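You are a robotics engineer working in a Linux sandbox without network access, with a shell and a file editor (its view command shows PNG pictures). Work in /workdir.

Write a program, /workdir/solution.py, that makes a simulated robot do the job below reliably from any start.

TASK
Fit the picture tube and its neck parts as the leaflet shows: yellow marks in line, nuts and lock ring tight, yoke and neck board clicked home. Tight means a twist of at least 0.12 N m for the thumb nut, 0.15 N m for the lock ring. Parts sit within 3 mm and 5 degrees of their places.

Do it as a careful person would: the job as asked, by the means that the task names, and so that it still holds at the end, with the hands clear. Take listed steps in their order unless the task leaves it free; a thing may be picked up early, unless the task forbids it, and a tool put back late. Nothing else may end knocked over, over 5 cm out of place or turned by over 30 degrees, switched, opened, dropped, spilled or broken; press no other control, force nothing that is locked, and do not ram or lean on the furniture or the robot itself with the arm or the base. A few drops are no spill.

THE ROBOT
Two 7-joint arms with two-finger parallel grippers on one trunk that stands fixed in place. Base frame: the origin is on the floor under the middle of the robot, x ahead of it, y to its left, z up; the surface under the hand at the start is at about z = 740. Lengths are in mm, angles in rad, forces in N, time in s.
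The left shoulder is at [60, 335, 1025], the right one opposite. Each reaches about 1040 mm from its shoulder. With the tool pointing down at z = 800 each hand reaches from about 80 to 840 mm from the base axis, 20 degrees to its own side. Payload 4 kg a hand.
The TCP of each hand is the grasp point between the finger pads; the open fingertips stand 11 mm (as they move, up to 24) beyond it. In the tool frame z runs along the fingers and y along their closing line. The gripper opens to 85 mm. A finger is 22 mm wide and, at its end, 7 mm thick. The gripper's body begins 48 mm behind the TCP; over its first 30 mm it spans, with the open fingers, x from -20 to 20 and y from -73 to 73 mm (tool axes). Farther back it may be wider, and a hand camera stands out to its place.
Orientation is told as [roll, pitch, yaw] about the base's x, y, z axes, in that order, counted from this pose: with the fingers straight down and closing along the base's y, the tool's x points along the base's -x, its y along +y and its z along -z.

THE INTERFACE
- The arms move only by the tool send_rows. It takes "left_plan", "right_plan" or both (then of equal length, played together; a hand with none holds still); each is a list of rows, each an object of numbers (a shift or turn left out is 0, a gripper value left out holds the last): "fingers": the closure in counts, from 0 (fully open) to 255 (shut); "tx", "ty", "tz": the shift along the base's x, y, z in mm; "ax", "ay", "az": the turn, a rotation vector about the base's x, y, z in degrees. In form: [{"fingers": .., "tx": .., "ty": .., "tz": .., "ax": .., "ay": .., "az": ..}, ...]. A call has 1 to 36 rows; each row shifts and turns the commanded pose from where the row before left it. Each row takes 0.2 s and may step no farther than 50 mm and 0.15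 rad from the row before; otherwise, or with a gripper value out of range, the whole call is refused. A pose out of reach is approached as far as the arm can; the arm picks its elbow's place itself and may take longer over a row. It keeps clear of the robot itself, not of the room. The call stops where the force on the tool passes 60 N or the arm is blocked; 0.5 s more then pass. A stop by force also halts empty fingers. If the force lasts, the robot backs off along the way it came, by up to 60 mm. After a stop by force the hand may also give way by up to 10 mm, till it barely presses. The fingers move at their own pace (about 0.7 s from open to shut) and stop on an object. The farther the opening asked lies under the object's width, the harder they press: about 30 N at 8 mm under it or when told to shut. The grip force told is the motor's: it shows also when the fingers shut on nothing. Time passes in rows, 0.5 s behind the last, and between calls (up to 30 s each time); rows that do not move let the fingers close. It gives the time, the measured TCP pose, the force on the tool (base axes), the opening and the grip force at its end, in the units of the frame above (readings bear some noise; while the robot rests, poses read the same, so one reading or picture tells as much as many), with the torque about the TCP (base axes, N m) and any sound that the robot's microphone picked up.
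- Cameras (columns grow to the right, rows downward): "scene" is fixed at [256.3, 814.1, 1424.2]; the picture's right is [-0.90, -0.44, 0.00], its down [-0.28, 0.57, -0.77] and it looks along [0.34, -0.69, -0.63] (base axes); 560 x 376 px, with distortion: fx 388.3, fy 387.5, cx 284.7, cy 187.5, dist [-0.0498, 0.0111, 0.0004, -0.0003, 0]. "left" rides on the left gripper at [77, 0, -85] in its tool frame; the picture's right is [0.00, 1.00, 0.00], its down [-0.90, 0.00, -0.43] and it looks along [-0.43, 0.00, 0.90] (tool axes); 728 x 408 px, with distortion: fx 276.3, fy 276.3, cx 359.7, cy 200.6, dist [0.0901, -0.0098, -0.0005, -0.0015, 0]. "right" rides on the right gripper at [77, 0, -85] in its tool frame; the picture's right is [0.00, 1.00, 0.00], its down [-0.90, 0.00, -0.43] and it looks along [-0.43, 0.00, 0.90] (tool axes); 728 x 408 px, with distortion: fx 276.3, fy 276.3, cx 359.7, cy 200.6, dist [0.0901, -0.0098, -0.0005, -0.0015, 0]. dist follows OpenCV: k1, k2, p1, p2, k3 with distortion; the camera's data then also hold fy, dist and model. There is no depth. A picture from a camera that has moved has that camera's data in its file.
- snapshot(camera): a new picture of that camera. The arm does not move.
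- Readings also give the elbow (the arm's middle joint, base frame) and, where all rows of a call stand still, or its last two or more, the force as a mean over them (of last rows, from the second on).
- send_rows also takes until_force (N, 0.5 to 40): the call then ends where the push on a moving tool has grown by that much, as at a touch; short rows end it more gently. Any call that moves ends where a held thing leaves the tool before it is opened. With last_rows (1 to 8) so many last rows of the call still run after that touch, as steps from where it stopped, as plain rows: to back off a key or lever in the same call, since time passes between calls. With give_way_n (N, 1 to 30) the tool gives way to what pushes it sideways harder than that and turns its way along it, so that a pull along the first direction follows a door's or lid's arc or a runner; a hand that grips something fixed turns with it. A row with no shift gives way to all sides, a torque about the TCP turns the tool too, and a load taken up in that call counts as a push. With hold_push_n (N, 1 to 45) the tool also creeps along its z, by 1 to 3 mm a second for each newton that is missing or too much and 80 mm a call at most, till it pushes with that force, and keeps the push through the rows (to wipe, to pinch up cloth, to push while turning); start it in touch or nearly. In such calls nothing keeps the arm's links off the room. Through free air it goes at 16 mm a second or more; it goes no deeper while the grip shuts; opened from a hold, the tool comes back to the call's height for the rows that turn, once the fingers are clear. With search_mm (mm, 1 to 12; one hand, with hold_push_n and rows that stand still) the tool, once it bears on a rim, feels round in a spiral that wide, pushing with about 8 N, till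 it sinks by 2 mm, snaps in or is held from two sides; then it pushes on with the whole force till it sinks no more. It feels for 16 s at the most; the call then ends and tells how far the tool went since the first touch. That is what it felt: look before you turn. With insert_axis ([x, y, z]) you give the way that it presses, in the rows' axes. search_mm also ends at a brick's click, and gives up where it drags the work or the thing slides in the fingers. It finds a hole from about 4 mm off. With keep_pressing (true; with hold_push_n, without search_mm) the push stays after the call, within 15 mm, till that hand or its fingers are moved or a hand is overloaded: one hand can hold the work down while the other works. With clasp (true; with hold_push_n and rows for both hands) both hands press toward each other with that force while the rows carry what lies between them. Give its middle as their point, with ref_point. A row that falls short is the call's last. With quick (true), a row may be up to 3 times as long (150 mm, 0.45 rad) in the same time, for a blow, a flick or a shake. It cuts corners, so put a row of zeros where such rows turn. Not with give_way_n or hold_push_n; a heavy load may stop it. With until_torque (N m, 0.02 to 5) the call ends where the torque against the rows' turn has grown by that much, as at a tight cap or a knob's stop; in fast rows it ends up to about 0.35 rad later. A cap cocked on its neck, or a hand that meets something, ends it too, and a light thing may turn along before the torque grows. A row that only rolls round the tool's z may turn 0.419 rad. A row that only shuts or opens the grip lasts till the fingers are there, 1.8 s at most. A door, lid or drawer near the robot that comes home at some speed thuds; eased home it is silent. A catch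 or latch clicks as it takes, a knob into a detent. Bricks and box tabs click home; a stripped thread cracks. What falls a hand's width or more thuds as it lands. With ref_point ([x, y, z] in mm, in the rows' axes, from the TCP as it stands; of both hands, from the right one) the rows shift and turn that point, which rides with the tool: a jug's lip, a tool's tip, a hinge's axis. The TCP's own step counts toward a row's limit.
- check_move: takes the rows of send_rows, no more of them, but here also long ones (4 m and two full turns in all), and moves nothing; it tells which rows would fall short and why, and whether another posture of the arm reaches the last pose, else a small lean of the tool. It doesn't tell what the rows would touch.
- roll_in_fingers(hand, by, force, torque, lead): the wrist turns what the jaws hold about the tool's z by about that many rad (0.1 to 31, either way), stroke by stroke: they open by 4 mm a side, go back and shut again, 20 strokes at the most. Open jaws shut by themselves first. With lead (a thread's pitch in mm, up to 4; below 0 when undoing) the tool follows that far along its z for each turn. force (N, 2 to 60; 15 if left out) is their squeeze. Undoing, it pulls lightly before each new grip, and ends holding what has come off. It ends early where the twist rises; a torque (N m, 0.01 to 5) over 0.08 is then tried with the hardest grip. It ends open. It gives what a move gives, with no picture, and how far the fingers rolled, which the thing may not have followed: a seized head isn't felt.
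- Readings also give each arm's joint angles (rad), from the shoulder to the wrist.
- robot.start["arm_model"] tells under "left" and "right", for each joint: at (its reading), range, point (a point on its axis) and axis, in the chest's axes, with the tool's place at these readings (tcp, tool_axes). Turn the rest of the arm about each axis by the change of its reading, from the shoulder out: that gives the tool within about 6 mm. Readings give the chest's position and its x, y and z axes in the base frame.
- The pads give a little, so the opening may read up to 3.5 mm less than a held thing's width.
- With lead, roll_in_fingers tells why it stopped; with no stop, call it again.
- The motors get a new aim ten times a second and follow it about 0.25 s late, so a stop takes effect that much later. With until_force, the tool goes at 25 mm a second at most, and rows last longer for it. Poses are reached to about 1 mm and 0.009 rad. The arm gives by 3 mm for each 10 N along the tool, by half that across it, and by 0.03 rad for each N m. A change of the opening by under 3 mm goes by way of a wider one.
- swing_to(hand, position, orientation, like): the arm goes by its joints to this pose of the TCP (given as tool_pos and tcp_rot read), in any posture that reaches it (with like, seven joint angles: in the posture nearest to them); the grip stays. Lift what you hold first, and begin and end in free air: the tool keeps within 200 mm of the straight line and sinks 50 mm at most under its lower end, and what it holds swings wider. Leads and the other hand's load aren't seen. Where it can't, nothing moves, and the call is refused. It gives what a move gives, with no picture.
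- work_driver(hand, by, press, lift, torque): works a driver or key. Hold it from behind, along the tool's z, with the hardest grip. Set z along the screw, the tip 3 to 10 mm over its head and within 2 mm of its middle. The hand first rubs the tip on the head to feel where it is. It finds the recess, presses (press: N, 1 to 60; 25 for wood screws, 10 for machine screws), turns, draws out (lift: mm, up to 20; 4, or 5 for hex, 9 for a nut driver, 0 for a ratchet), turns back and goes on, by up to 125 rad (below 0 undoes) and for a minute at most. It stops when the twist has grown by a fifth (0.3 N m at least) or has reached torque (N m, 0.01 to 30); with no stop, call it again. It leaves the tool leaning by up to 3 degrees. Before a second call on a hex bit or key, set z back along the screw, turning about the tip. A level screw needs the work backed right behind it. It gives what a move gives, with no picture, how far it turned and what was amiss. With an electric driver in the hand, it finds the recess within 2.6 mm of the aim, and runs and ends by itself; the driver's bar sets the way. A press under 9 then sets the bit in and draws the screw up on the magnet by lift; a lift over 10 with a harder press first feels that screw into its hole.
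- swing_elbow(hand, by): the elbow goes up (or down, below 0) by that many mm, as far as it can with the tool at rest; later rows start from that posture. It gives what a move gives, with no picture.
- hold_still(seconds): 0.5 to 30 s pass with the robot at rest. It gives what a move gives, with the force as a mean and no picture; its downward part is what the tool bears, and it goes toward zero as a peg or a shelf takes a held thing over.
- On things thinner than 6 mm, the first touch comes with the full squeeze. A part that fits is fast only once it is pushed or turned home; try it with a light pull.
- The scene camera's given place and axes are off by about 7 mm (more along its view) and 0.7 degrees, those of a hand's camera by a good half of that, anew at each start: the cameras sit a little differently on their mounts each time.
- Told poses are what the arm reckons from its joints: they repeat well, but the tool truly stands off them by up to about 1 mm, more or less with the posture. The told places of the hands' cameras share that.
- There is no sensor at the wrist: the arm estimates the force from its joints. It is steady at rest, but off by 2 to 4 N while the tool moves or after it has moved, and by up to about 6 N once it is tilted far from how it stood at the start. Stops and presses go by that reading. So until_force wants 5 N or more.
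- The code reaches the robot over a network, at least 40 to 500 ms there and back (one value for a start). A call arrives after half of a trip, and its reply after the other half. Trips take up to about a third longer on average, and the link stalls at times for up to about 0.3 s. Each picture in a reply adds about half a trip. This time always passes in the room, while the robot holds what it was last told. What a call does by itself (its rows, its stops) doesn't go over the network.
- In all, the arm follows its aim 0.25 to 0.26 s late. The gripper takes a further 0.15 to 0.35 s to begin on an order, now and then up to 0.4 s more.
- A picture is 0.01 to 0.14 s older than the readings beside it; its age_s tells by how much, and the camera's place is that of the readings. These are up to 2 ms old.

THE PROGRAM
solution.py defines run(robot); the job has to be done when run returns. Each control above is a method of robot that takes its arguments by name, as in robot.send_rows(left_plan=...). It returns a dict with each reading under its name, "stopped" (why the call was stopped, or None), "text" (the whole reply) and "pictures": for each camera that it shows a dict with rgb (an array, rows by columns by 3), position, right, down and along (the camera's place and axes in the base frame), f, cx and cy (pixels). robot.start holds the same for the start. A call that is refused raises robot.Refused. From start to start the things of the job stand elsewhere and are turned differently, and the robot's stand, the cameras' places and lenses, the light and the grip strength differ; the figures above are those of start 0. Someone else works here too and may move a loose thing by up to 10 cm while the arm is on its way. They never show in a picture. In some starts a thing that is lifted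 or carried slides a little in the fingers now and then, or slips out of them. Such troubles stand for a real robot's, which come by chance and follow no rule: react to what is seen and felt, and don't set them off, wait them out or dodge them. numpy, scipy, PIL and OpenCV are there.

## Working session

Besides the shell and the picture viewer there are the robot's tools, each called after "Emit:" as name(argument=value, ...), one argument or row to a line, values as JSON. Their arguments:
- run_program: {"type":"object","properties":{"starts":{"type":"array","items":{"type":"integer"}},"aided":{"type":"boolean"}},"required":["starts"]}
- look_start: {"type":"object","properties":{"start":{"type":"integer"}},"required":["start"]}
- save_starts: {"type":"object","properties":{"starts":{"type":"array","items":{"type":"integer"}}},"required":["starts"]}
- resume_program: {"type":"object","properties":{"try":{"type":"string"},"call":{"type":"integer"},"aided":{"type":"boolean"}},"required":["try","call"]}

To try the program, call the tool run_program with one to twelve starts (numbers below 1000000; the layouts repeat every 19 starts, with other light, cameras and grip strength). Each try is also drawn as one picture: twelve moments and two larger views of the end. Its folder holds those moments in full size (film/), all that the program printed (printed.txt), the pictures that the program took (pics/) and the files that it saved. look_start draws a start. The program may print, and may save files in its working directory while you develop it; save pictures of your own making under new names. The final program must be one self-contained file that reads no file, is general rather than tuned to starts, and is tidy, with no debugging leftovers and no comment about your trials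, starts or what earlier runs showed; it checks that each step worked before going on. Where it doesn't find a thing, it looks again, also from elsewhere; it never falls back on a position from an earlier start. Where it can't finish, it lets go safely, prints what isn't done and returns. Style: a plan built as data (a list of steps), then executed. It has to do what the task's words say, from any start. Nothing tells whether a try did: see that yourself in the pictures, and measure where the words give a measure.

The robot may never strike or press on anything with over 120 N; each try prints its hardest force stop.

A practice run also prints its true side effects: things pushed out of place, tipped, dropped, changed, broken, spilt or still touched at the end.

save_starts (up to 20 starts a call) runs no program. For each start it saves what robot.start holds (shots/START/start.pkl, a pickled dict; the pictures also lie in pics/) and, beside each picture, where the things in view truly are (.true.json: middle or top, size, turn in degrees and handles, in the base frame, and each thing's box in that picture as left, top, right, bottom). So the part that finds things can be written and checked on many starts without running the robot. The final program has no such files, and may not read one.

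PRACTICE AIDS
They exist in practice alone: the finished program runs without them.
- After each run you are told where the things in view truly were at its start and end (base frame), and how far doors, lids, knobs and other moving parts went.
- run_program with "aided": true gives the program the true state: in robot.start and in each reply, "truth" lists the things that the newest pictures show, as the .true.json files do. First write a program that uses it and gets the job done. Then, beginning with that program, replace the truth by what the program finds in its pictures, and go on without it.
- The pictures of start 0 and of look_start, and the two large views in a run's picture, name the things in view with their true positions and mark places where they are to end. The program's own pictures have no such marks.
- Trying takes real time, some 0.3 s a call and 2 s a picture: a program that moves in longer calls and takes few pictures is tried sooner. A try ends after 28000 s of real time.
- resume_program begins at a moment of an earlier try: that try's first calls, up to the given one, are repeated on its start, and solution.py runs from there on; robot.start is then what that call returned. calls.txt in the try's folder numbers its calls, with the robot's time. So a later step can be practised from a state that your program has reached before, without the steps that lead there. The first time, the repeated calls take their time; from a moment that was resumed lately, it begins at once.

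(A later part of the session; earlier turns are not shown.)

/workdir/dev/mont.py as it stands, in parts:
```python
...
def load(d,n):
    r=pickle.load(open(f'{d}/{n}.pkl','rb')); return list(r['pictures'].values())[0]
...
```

View /workdir/dev/v.png

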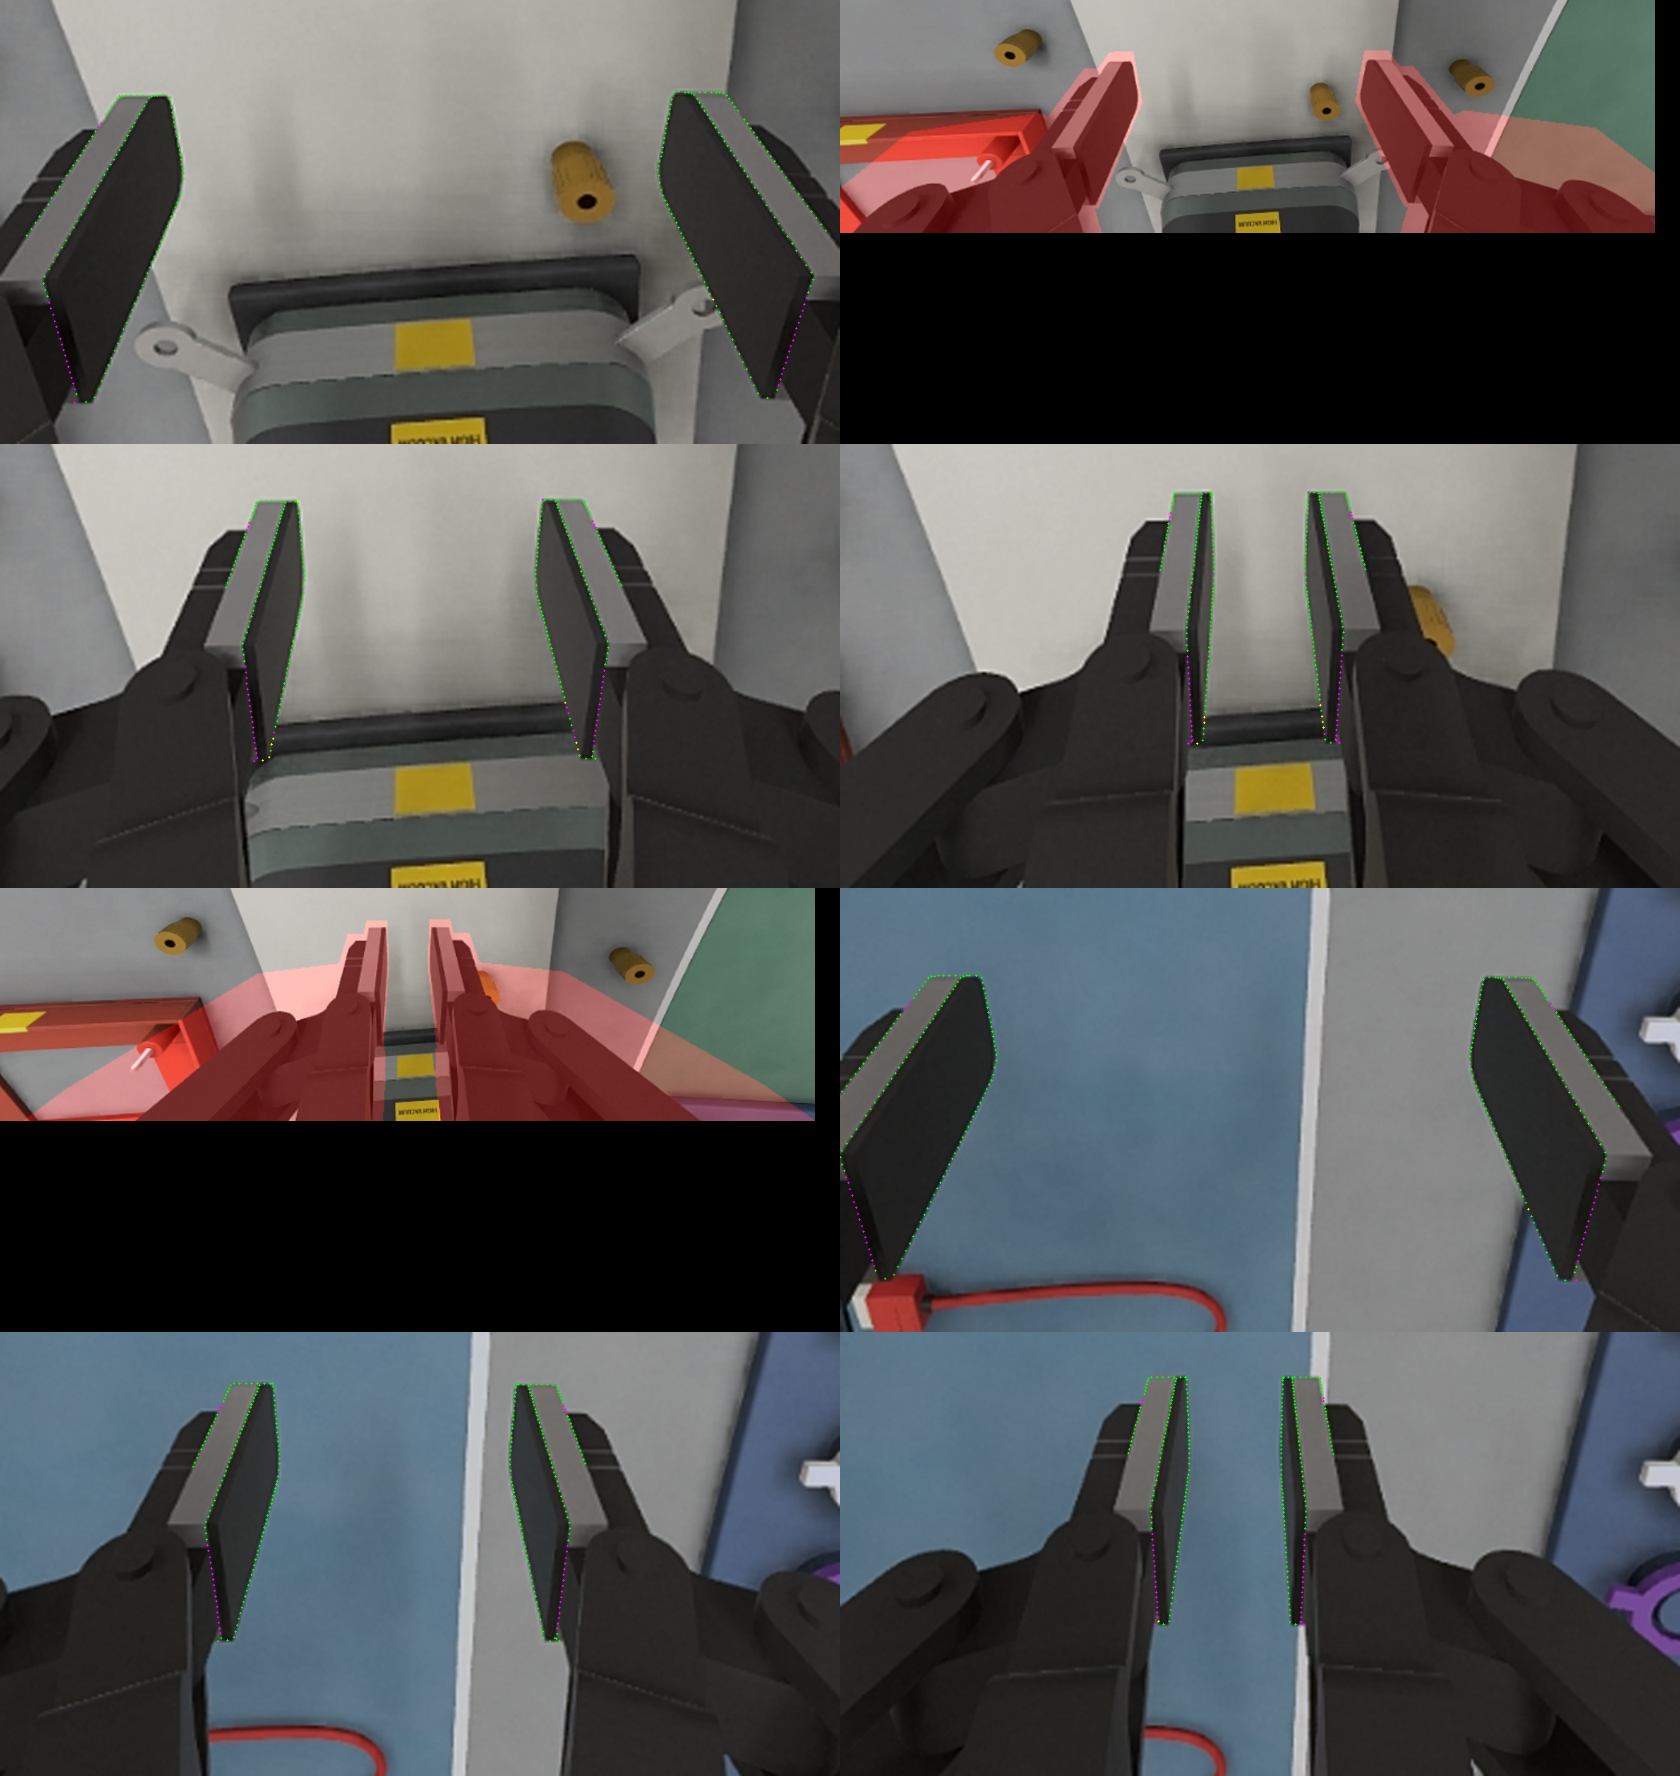

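```bash
cd /workdir; python3 - <<'E'
import json,numpy as np
np.set_printoptions(suppress=True,precision=0,linewidth=200)
S=np.array([[60,335,1025],[60,-335,1025.]])
def d(p): return np.linalg.norm(S-(np.array(p)+[0,0,310]),axis=1)
for s in range(19):
    th={}
    for c in ['scene','left','right']:
        for t in json.load(open(f'shots/{s}/pics/000_{c}.true.json'))['things']: th[(t['name'],tuple(t['centre']))]=t
    f=[t for t in th.values() if t['name']=='television front'][0]; a=np.radians(f['yaw']); R=np.array([[np.cos(a),-np.sin(a)],[np.sin(a),np.cos(a)]])
    o=np.array(f['centre'][:2])+R@[-25,0]
    far={t['name'][:5]:d([*t['centre'][:2],t['foot_top_z'][1]+15]).min() for t in sorted(th.values(),key=lambda t:d(t['centre']).min()) if t['name'] not in('television front','ring board','tube board')}
    print(s,'neck',d([*o,985]),'studs',np.array([d([*(o+R@[x,y]),810]).min() for x in(-80,80) for y in(-64,64)]),{k:int(v) for k,v in far.items() if v>700})
E
```

```text
0 neck [667. 709.] studs [702. 642. 546. 538.] {'thumb': 740, 'defle': 801}
1 neck [799. 809.] studs [756. 667. 821. 694.] {'pictu': 720}
2 neck [722. 603.] studs [451. 507. 602. 645.] {}
3 neck [716. 705.] studs [683. 566. 689. 575.] {'thumb': 750, 'neck ': 772, 'lock ': 779}
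4 neck [602. 660.] studs [453. 567. 512. 618.] {}
5 neck [689. 641.] studs [601. 492. 663. 548.] {}
6 neck [653. 499.] studs [463. 343. 523. 420.] {}
7 neck [626. 604.] studs [580. 460. 564. 473.] {}
8 neck [675. 711.] studs [663. 708. 525. 565.] {}
9 neck [678. 717.] studs [538. 655. 575. 686.] {'defle': 750}
10 neck [606. 625.] studs [482. 464. 559. 621.] {}
11 neck [743. 684.] studs [700. 574. 672. 582.] {}
12 neck [499. 650.] studs [411. 332. 531. 472.] {}
13 neck [636. 765.] studs [500. 623. 560. 672.] {'defle': 731}
14 neck [674. 731.] studs [678. 716. 528. 585.] {}
15 neck [695. 773.] studs [561. 682. 628. 739.] {'thumb': 768, 'defle': 807}
16 neck [724. 592.] studs [436. 519. 571. 637.] {}
17 neck [687. 647.] studs [657. 653. 538. 501.] {'lock ': 732}
18 neck [657. 683.] studs [534. 506. 670. 649.] {'lock ': 797}
```

```bash
cd /workdir; ls; wc -l src/* dev/*.py; cat src/a_geometry.py src/b_models.py src/c_vision.py
```

```text
dev
pics
runs
shots
solution.py
src
start0
  171 src/a_geometry.py
   40 src/b_models.py
  158 src/c_vision.py
   64 dev/base.py
   57 dev/dims.py
   17 dev/kin0.py
   21 dev/lib.py
   14 dev/m1.py
   19 dev/m2.py
   15 dev/m3.py
   42 dev/measure.py
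   23 dev/mont.py
    9 dev/tab.py
  650 total
"""Fits the picture tube and its neck parts into the television front, as the leaflet shows.

Every part has a small model of coloured convex solids. The hand cameras find a part by its colours and fit the
model's outline to the pictures; the same solids keep the hands clear. PLAN, at the end, lists the steps.
Lengths are in mm, angles in degrees, poses are 4 x 4 matrices in the base frame.
"""
import itertools
from collections import namedtuple

import cv2
import numpy as np
from scipy.spatial.transform import Rotation

TABLE = 740.0
UP = np.array([0.0, 0.0, 1.0])


# ---------------------------------------------------------------------------------------------------- poses

def frame(position=(0, 0, 0), turn=(0, 0, 0)):
    """The pose with this position and this rotation vector."""
    pose = np.eye(4)
    pose[:3, :3] = Rotation.from_rotvec(turn, degrees=True).as_matrix()
    pose[:3, 3] = position
    return pose


def shift(x=0.0, y=0.0, z=0.0):
    return frame((x, y, z))


def spin(angle):
    return frame(turn=(0, 0, angle))


def inverse(pose):
    return np.linalg.inv(pose)


def place(pose, points):
    return np.asarray(points, float) @ pose[:3, :3].T + pose[:3, 3]


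def turn_of(pose):
    return Rotation.from_matrix(pose[:3, :3]).as_rotvec(degrees=True)


def yaw_of(pose):
    """The turn about the vertical that is left once the pose's z is set upright."""
    return np.degrees(np.arctan2(pose[1, 0] - pose[0, 1], pose[0, 0] + pose[1, 1]))


def tilt_of(pose):
    return np.degrees(np.arccos(np.clip(pose[2, 2], -1, 1)))


def wrap(angle):
    return (angle + 180.0) % 360.0 - 180.0


def bearing(vector):
    return np.degrees(np.arctan2(vector[1], vector[0]))


def unit(vectors):
    return vectors / (np.linalg.norm(vectors, axis=-1, keepdims=True) + 1e-12)


def apart(a, b):
    """The distance and the angle between two poses."""
    return np.linalg.norm(a[:3, 3] - b[:3, 3]), np.linalg.norm(turn_of(inverse(a) @ b))


# --------------------------------------------------------------------------------------------------- solids

def circle(radius, z, x=0.0, y=0.0):
    angles = np.linspace(0, 2 * np.pi, int(np.clip(radius * 2.5, 16, 40)), endpoint=False)
    return np.c_[x + radius * np.cos(angles), y + radius * np.sin(angles), np.full(len(angles), float(z))]


def oblong(half_x, half_y, corner, z):
    """A rectangle with round corners."""
    points = [(sx * (half_x - corner) + corner * np.cos(a), sy * (half_y - corner) + corner * np.sin(a), z)
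              for k, (sx, sy) in enumerate(((1, 1), (-1, 1), (-1, -1), (1, -1)))
              for a in np.radians(90 * k + np.linspace(0, 90, 8))]
    return np.array(points)


class Solid:
    """A convex body between two level outlines, the upper over the lower; bore is a Solid cut out of it."""

    def __init__(self, low, high, colour, bore=None, at=np.eye(4), traced=True):
        self.colour, self.bore, self.traced = colour, bore, traced
        low, high = place(at, low), place(at, high)
        after = np.roll(np.arange(len(low)), -1)
        sides = unit(np.cross(high[after] - low, high - low[after]))
        cap = np.tile(at[:3, 2], (len(low), 1))
        self.corners = np.r_[low, high]
        self.normals = np.r_[sides, -cap[:1], cap[:1]]
        self.offsets = (self.corners @ self.normals.T).max(axis=0)
        self.middle = self.corners.mean(axis=0)
        self.radius = np.linalg.norm(self.corners - self.middle, axis=1).max()
        self.edges = [(low, low[after], sides, -cap), (high, high[after], sides, cap),
                      (low[after], high[after], sides, sides[after])]
        if bore is not None:
            self.edges += [(start, end, -side, face) for start, end, side, face in bore.edges[:2]]

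    def span(self, origin, rays, faces=slice(None)):
        """How far along each ray it enters and leaves."""
        slope = rays @ self.normals[faces].T
        reach = (self.offsets[faces] - self.normals[faces] @ origin) / np.where(abs(slope) < 1e-9, 1e-9, slope)
        return np.where(slope <= -1e-9, reach, 0).max(axis=1), np.where(slope > -1e-9, reach, np.inf).min(axis=1)

    def hit(self, origin, rays):
        """How far along each unit ray it is met, or infinity."""
        depth = np.full(len(rays), np.inf)
        near = np.linalg.norm(np.cross(rays, self.middle - origin), axis=1) < self.radius
        if near.any():
            enter, leave = self.span(origin, rays[near])
            if self.bore is not None:
                first, last = self.bore.span(origin, rays[near], slice(-2))
                enter = np.where((first <= enter) & (enter < last), last, enter)
            depth[near] = np.where(enter < leave, enter, np.inf)
        return depth

    def distance(self, points):
        """A lower bound of each point's distance; below 0 inside."""
        return (points @ self.normals.T - self.offsets).max(axis=1)


def box(xs, ys, zs, colour, **more):
    outline = [(xs[0], ys[0]), (xs[1], ys[0]), (xs[1], ys[1]), (xs[0], ys[1])]
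    return Solid(*[np.c_[outline, [z] * 4] for z in zs], colour, **more)


def drum(radius, zs, colour, top=None, bore=None, x=0.0, y=0.0, **more):
    low = circle(radius, zs[0], x, y)
    high = np.c_[(low[:, :2] - (x, y)) * (top or radius) / radius + (x, y), low[:, 2] * 0 + zs[1]]
    hole = drum(bore, zs, colour, x=x, y=y, **more) if bore else None
    return Solid(low, high, colour, hole, **more)


class Model:
    """A thing made of solids, with points along their edges, `pitch` apart."""

    def __init__(self, solids, pitch=1.5):
        self.solids = solids
        self.colours = np.array([solid.colour for solid in solids] + [""])
        self.corners = np.concatenate([solid.corners for solid in solids])
        self.middle = (self.corners.min(axis=0) + self.corners.max(axis=0)) / 2
        self.radius = np.linalg.norm(self.corners - self.middle, axis=1).max()
        samples = []
        for index, solid in enumerate(solids):
            for start, end, face, other in (e for edges in solid.edges for e in zip(*edges) if solid.traced):
                count = max(1, int(np.linalg.norm(end - start) / pitch))
                samples += [np.r_[start + (end - start) * (k + 0.5) / count, unit(end - start), face, other, index]
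                            for k in range(count)]
        samples = np.reshape(samples, (-1, 13))
        self.points, self.tangents, self.faces, self.others = np.split(samples[:, :12], 4, axis=1)
        self.owners = samples[:, 12].astype(int)

    def cast(self, pose, origin, rays):
        """For each ray from origin: the index of the first solid it meets (or -1), and how far off."""
        origin, rays = place(inverse(pose), origin), rays @ pose[:3, :3]
        depths = np.array([solid.hit(origin, rays) for solid in self.solids])
        depth = depths.min(axis=0)
        return np.where(np.isfinite(depth), depths.argmin(axis=0), -1), depth

    def distance(self, pose, points):
        points = place(inverse(pose), points)
        return np.min([solid.distance(points) for solid in self.solids], axis=0)


# ---------------------------------------------------------------------------------------------------- models

# Hue and its range, then the bounds of saturation and of brightness (the grey bench has 1).
COLOURS = {
    "red": (5, 12, (0.3, 2), (0.15, 9)),
    "copper": (18, 14, (0.45, 2), (0.15, 9)),
    "brown": (27, 14, (0.3, 2), (0.2, 9)),
    "brass": (42, 13, (0.35, 2), (0.15, 9)),
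    "yellow": (53, 11, (0.45, 2), (0.6, 9)),
    "green": (130, 25, (0.35, 2), (0.3, 9)),
    "blue": (215, 25, (0.25, 2), (0.1, 9)),
    "purple": (282, 25, (0.3, 2), (0.3, 9)),
    "white": (0, 360, (-1, 0.27), (0.8, 9)),
    "metal": (0, 360, (-1, 0.25), (0.5, 9)),
    "glass": (0, 360, (-1, 0.3), (0.35, 1.5)),
    "black": (0, 360, (-1, 0.35), (-1, 0.68)),
    "hole": (0, 360, (-1, 2), (-1, 0.55)),
}
BENCH_LIKE = ("white", "metal", "glass")

def finger_tip(gap):
    """How far the fingertips stand beyond the TCP at this opening."""
    return 24.0 - 57.15 + np.sqrt(57.15 ** 2 - (gap / 2 - 6.2) ** 2)

import functools
@functools.lru_cache(maxsize=None)
def gripper(gap, grown=0.0):
    """The fingers and their links, in the tool frame."""
    half, tip, g = gap / 2, finger_tip(gap), grown
    solids = []
    for side in (spin(0), spin(180)):
        solids += [box((-11 - g, 11 + g), (half - g / 2, half + 7 + g), (tip - 38, tip + g), "", at=side),
                   box((-8 - g, 8 + g), (half + 6, half + 14 + g), (tip - 40, tip - 5 + g), "", at=side)]
        outline = np.array([(half - 1, tip - 40), (min(half, 9) - 1, -80), (74, -80), (min(half + 52, 74), tip - 68), (half + 32, tip - 40),
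                            (half + 8, tip - 36)])
        flat = side @ np.array([[0, 0, 1, 0], [1, 0, 0, 0], [0, 1, 0, 0], [0, 0, 0, 1.0]])
        solids.append(Solid(*[np.c_[outline, [x] * len(outline)] for x in (-20 - g, 20 + g)], "", at=flat))
    return Model(solids, 8)


# ----------------------------------------------------------------------------------------------------- sight

MOUNT = np.array([[0, -0.9026, -0.4305, 77], [1, 0, 0, 0], [0, -0.4305, 0.9026, -85], [0, 0, 0, 1]])


def likeness(colour, rgb):
    """From 0 to 1: how well each white-balanced pixel (grey bench = 1) agrees with a named colour."""
    if colour not in COLOURS:
        return np.ones(rgb.shape[:-1], np.float32)
    hsv = cv2.cvtColor(rgb.reshape(-1, 1, 3), cv2.COLOR_RGB2HSV).reshape(rgb.shape)
    hue, hue_range, (pale, deep), (dark, bright) = COLOURS[colour]
    margins = [(hue_range - abs(wrap(hsv[..., 0] - hue))) / 5, (hsv[..., 1] - pale) / 0.1, (deep - hsv[..., 1]) / 0.1,
               (hsv[..., 2] - dark) / 0.15, (bright - hsv[..., 2]) / 0.15]
    return np.clip(0.5 + np.min(margins, axis=0), 0, 1)


def bench_grey(rgb):
    """The colour that the grey bench has in a picture."""
    pixels = rgb[::4, ::4].reshape(-1, 3).astype(np.float32) + 1
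    pixels = pixels[(pixels[:, 1] > 70) & (pixels.max(axis=1) < 240)]
    chroma = np.log(pixels[:, ::2] / pixels[:, 1:2])
    cast = np.zeros(2)
    for width in (0.3, 0.2, 0.1, 0.06):
        off = np.linalg.norm(chroma - cast, axis=1)
        grey = off <= max(width, np.percentile(off, 5))
        cast = np.median(chroma[grey], axis=0)
    return np.median(pixels[grey, 1]) * np.exp([cast[0], 0, cast[1]])


class Eye:
    """A hand's camera: where it truly sits on the tool, and how it shows grey."""

    def __init__(self, picture):
        self.mount = MOUNT.copy()
        self.grey = bench_grey(picture["rgb"]).astype(np.float32)


class View:
    """One picture of a hand's camera, with the pose and the opening of that hand."""

    def __init__(self, eye, picture, gap):
        self.eye, self.gap = eye, gap
        self.image = picture["rgb"].astype(np.float32) / eye.grey
        told = np.eye(4)
        told[:3] = np.c_[picture["right"], picture["down"], picture["along"], picture["position"]]
        self.tool = told @ inverse(MOUNT)
        self.tool[:3, :3] = Rotation.from_matrix(self.tool[:3, :3]).as_matrix()
        self.lens = np.array([[picture["f"], 0, picture["cx"]], [0, picture.get("fy", picture["f"]), picture["cy"]],
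                              [0, 0, 1]])
        self.dist = np.array(picture.get("dist", np.zeros(5)), float)

    @property
    def camera(self):
        return self.tool @ self.eye.mount

    def project(self, points):
        local = place(inverse(self.camera), points)
        x, y = (np.clip(local[..., k] / np.maximum(local[..., 2], 1), -1.8, 1.8) for k in (0, 1))
        k1, k2, p1, p2, k3 = self.dist
        r = np.minimum(x * x + y * y, 3.0)
        gain = 1 + r * (k1 + r * (k2 + r * k3))
        bent = np.stack([x * gain + 2 * p1 * x * y + p2 * (r + 2 * x * x),
                         y * gain + 2 * p2 * x * y + p1 * (r + 2 * y * y)], axis=-1)
        return bent * np.diag(self.lens)[:2] + self.lens[:2, 2]

    def rays(self, pixels):
        flat = cv2.undistortPointsIter(np.reshape(pixels, (-1, 1, 2)).astype(float), self.lens, self.dist, None, None,
                                       (cv2.TERM_CRITERIA_COUNT, 12, 0)).reshape(-1, 2)
        return unit(np.c_[flat, np.ones(len(flat))] @ self.camera[:3, :3].T)

    def at_height(self, pixels, z):
        origin, rays = self.camera[:3, 3], self.rays(pixels)
        return origin + rays * (z - origin[2]) / np.minimum(rays[:, 2:], -1e-3)

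    def inside(self, pixels, margin=3):
        return np.all((pixels > margin) & (pixels < np.array(self.image.shape[1::-1]) - 1 - margin), axis=-1)

    def sample(self, pixels):
        pixels = pixels.astype(np.float32)
        return cv2.remap(self.image, pixels[..., 0], pixels[..., 1], cv2.INTER_LINEAR, None, cv2.BORDER_REPLICATE)

    def hidden(self, points, others=(), by_hand=True):
        """Which points lie behind this view's own hand, or behind the other (model, pose) pairs."""
        origin = self.camera[:3, 3]
        rays, depth = unit(points - origin), np.linalg.norm(points - origin, axis=1)
        screens = list(others) + [(gripper(round(self.gap), 1.0), self.tool)] * by_hand
        return np.any([model.cast(pose, origin, rays)[1] < depth - 1 for model, pose in screens]
                      + [np.zeros(len(points), bool)], axis=0)


Outline = namedtuple("Outline", "view index points normals inner outer")


def outline(view, model, pose, others=(), by_hand=True, most=500):
    """The model's edge points that show in the view with one colour inside and another outside."""
    origin = view.camera[:3, 3]
    sight = place(inverse(pose), origin) - model.points
    index = np.flatnonzero(((sight * model.faces).sum(axis=1) > 0) != ((sight * model.others).sum(axis=1) > 0))
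    points = place(pose, model.points[index])
    keep = view.inside(view.project(points))
    index, points = index[keep], points[keep]
    across = unit(np.cross(points - origin, model.tangents[index] @ pose[:3, :3].T))
    depth = np.linalg.norm(points - origin, axis=1)
    step = across * depth[:, None] / view.lens[0, 0]
    met, far = model.cast(pose, origin, unit(np.concatenate([points + k * step for k in (-0.4, 0.4, -1.8, 1.8)]) - origin))
    met, far = met.reshape(4, -1), far.reshape(4, -1)
    colours = model.colours[met]
    flip = met[1] == model.owners[index]
    keep = ((met[0] == model.owners[index]) != flip) & (colours[0] != colours[1]) & (far[:2].min(axis=0) > depth - 8)
    keep &= (colours[0] == colours[2]) & (colours[1] == colours[3])
    keep[keep] &= ~(view.hidden(points[keep] + 2 * step[keep], others, by_hand)
                    | view.hidden(points[keep] - 2 * step[keep], others, by_hand))
    keep = np.flatnonzero(keep)[::1 + keep.sum() // most]
    index, points, flip, step = index[keep], points[keep], flip[keep], step[keep]
    pixels = view.project(points)
    along = unit(view.project(points + model.tangents[index] @ pose[:3, :3].T * 0.1) - pixels)
    normals = along[:, ::-1] * (1, -1)
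    outward = ((view.project(points + step) - pixels) * normals).sum(axis=1) * np.where(flip, -1, 1)
    return Outline(view, index, points, normals * np.sign(outward)[:, None],
                   np.where(flip, colours[1, keep], colours[0, keep]), np.where(flip, colours[0, keep], colours[1, keep]))


def trace(line, reach):
    """Looks up to `reach` pixels across each outline point for its edge: the pixels found, and weights (0: none)."""
    pixels = line.view.project(line.points)
    if not len(pixels):
        return pixels, np.zeros(0)
    steps = np.arange(-reach - 2.5, reach + 2.6, 0.5)
    across = pixels[:, None] + steps[:, None] * line.normals[:, None]
    along = line.normals[:, None, ::-1] * (1, -1)
    profile = sum(line.view.sample(across + k * along) for k in (-0.8, 0, 0.8)) / 3
    slope = np.linalg.norm(profile[:, 2:] - profile[:, :-2], axis=2)
    before, here, after = slope[:, 2:-4], slope[:, 3:-3], slope[:, 4:-2]
    inner, outer = profile[:, :-8], profile[:, 8:]
    contrast = np.linalg.norm(outer - inner, axis=2) / (0.3 + np.maximum(inner, outer).max(axis=2))
    agrees = np.ones(here.shape)
    for colour in np.unique(np.r_[line.inner, line.outer]):
        for side, pixels_there in ((line.inner, inner), (line.outer, outer)):
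            if (side == colour).any():
                agrees[side == colour] *= 0.1 + 0.9 * likeness(colour, pixels_there[side == colour])
        bare = (line.inner == colour) & (line.outer == "")
        if bare.any() and colour in COLOURS and colour not in BENCH_LIKE:
            agrees[bare] *= 1 - 0.8 * likeness(colour, outer[bare])
    strength = agrees * np.clip(contrast / 0.3, 0, 1) * (here >= before) * (here > after) * (here > 0.03)
    best = np.argmax(strength * np.sqrt(here) * np.exp(-(steps[4:-4] / (reach + 1)) ** 2), axis=1)
    before, here, after, strength = (a[np.arange(len(best)), best] for a in (before, here, after, strength))
    offset = steps[4:-4][best] + 0.25 * np.clip((after - before) / (2 * here - after - before + 1e-9), -1, 1)
    return pixels + offset[:, None] * line.normals, np.where(strength > 0.15, strength, 0)


def sensitivity(line, points, about):
    """How far each point moves along its normal in the picture, for shifts and turns in the frame `about`."""
    pixels = line.view.project(points)
    pull = np.stack([((line.view.project(points + 0.1 * axis) - pixels) * line.normals).sum(axis=1) * 10
                     for axis in about[:3, :3].T], axis=1)
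    return np.c_[pull, np.radians(np.cross(place(inverse(about), points), pull))]
```

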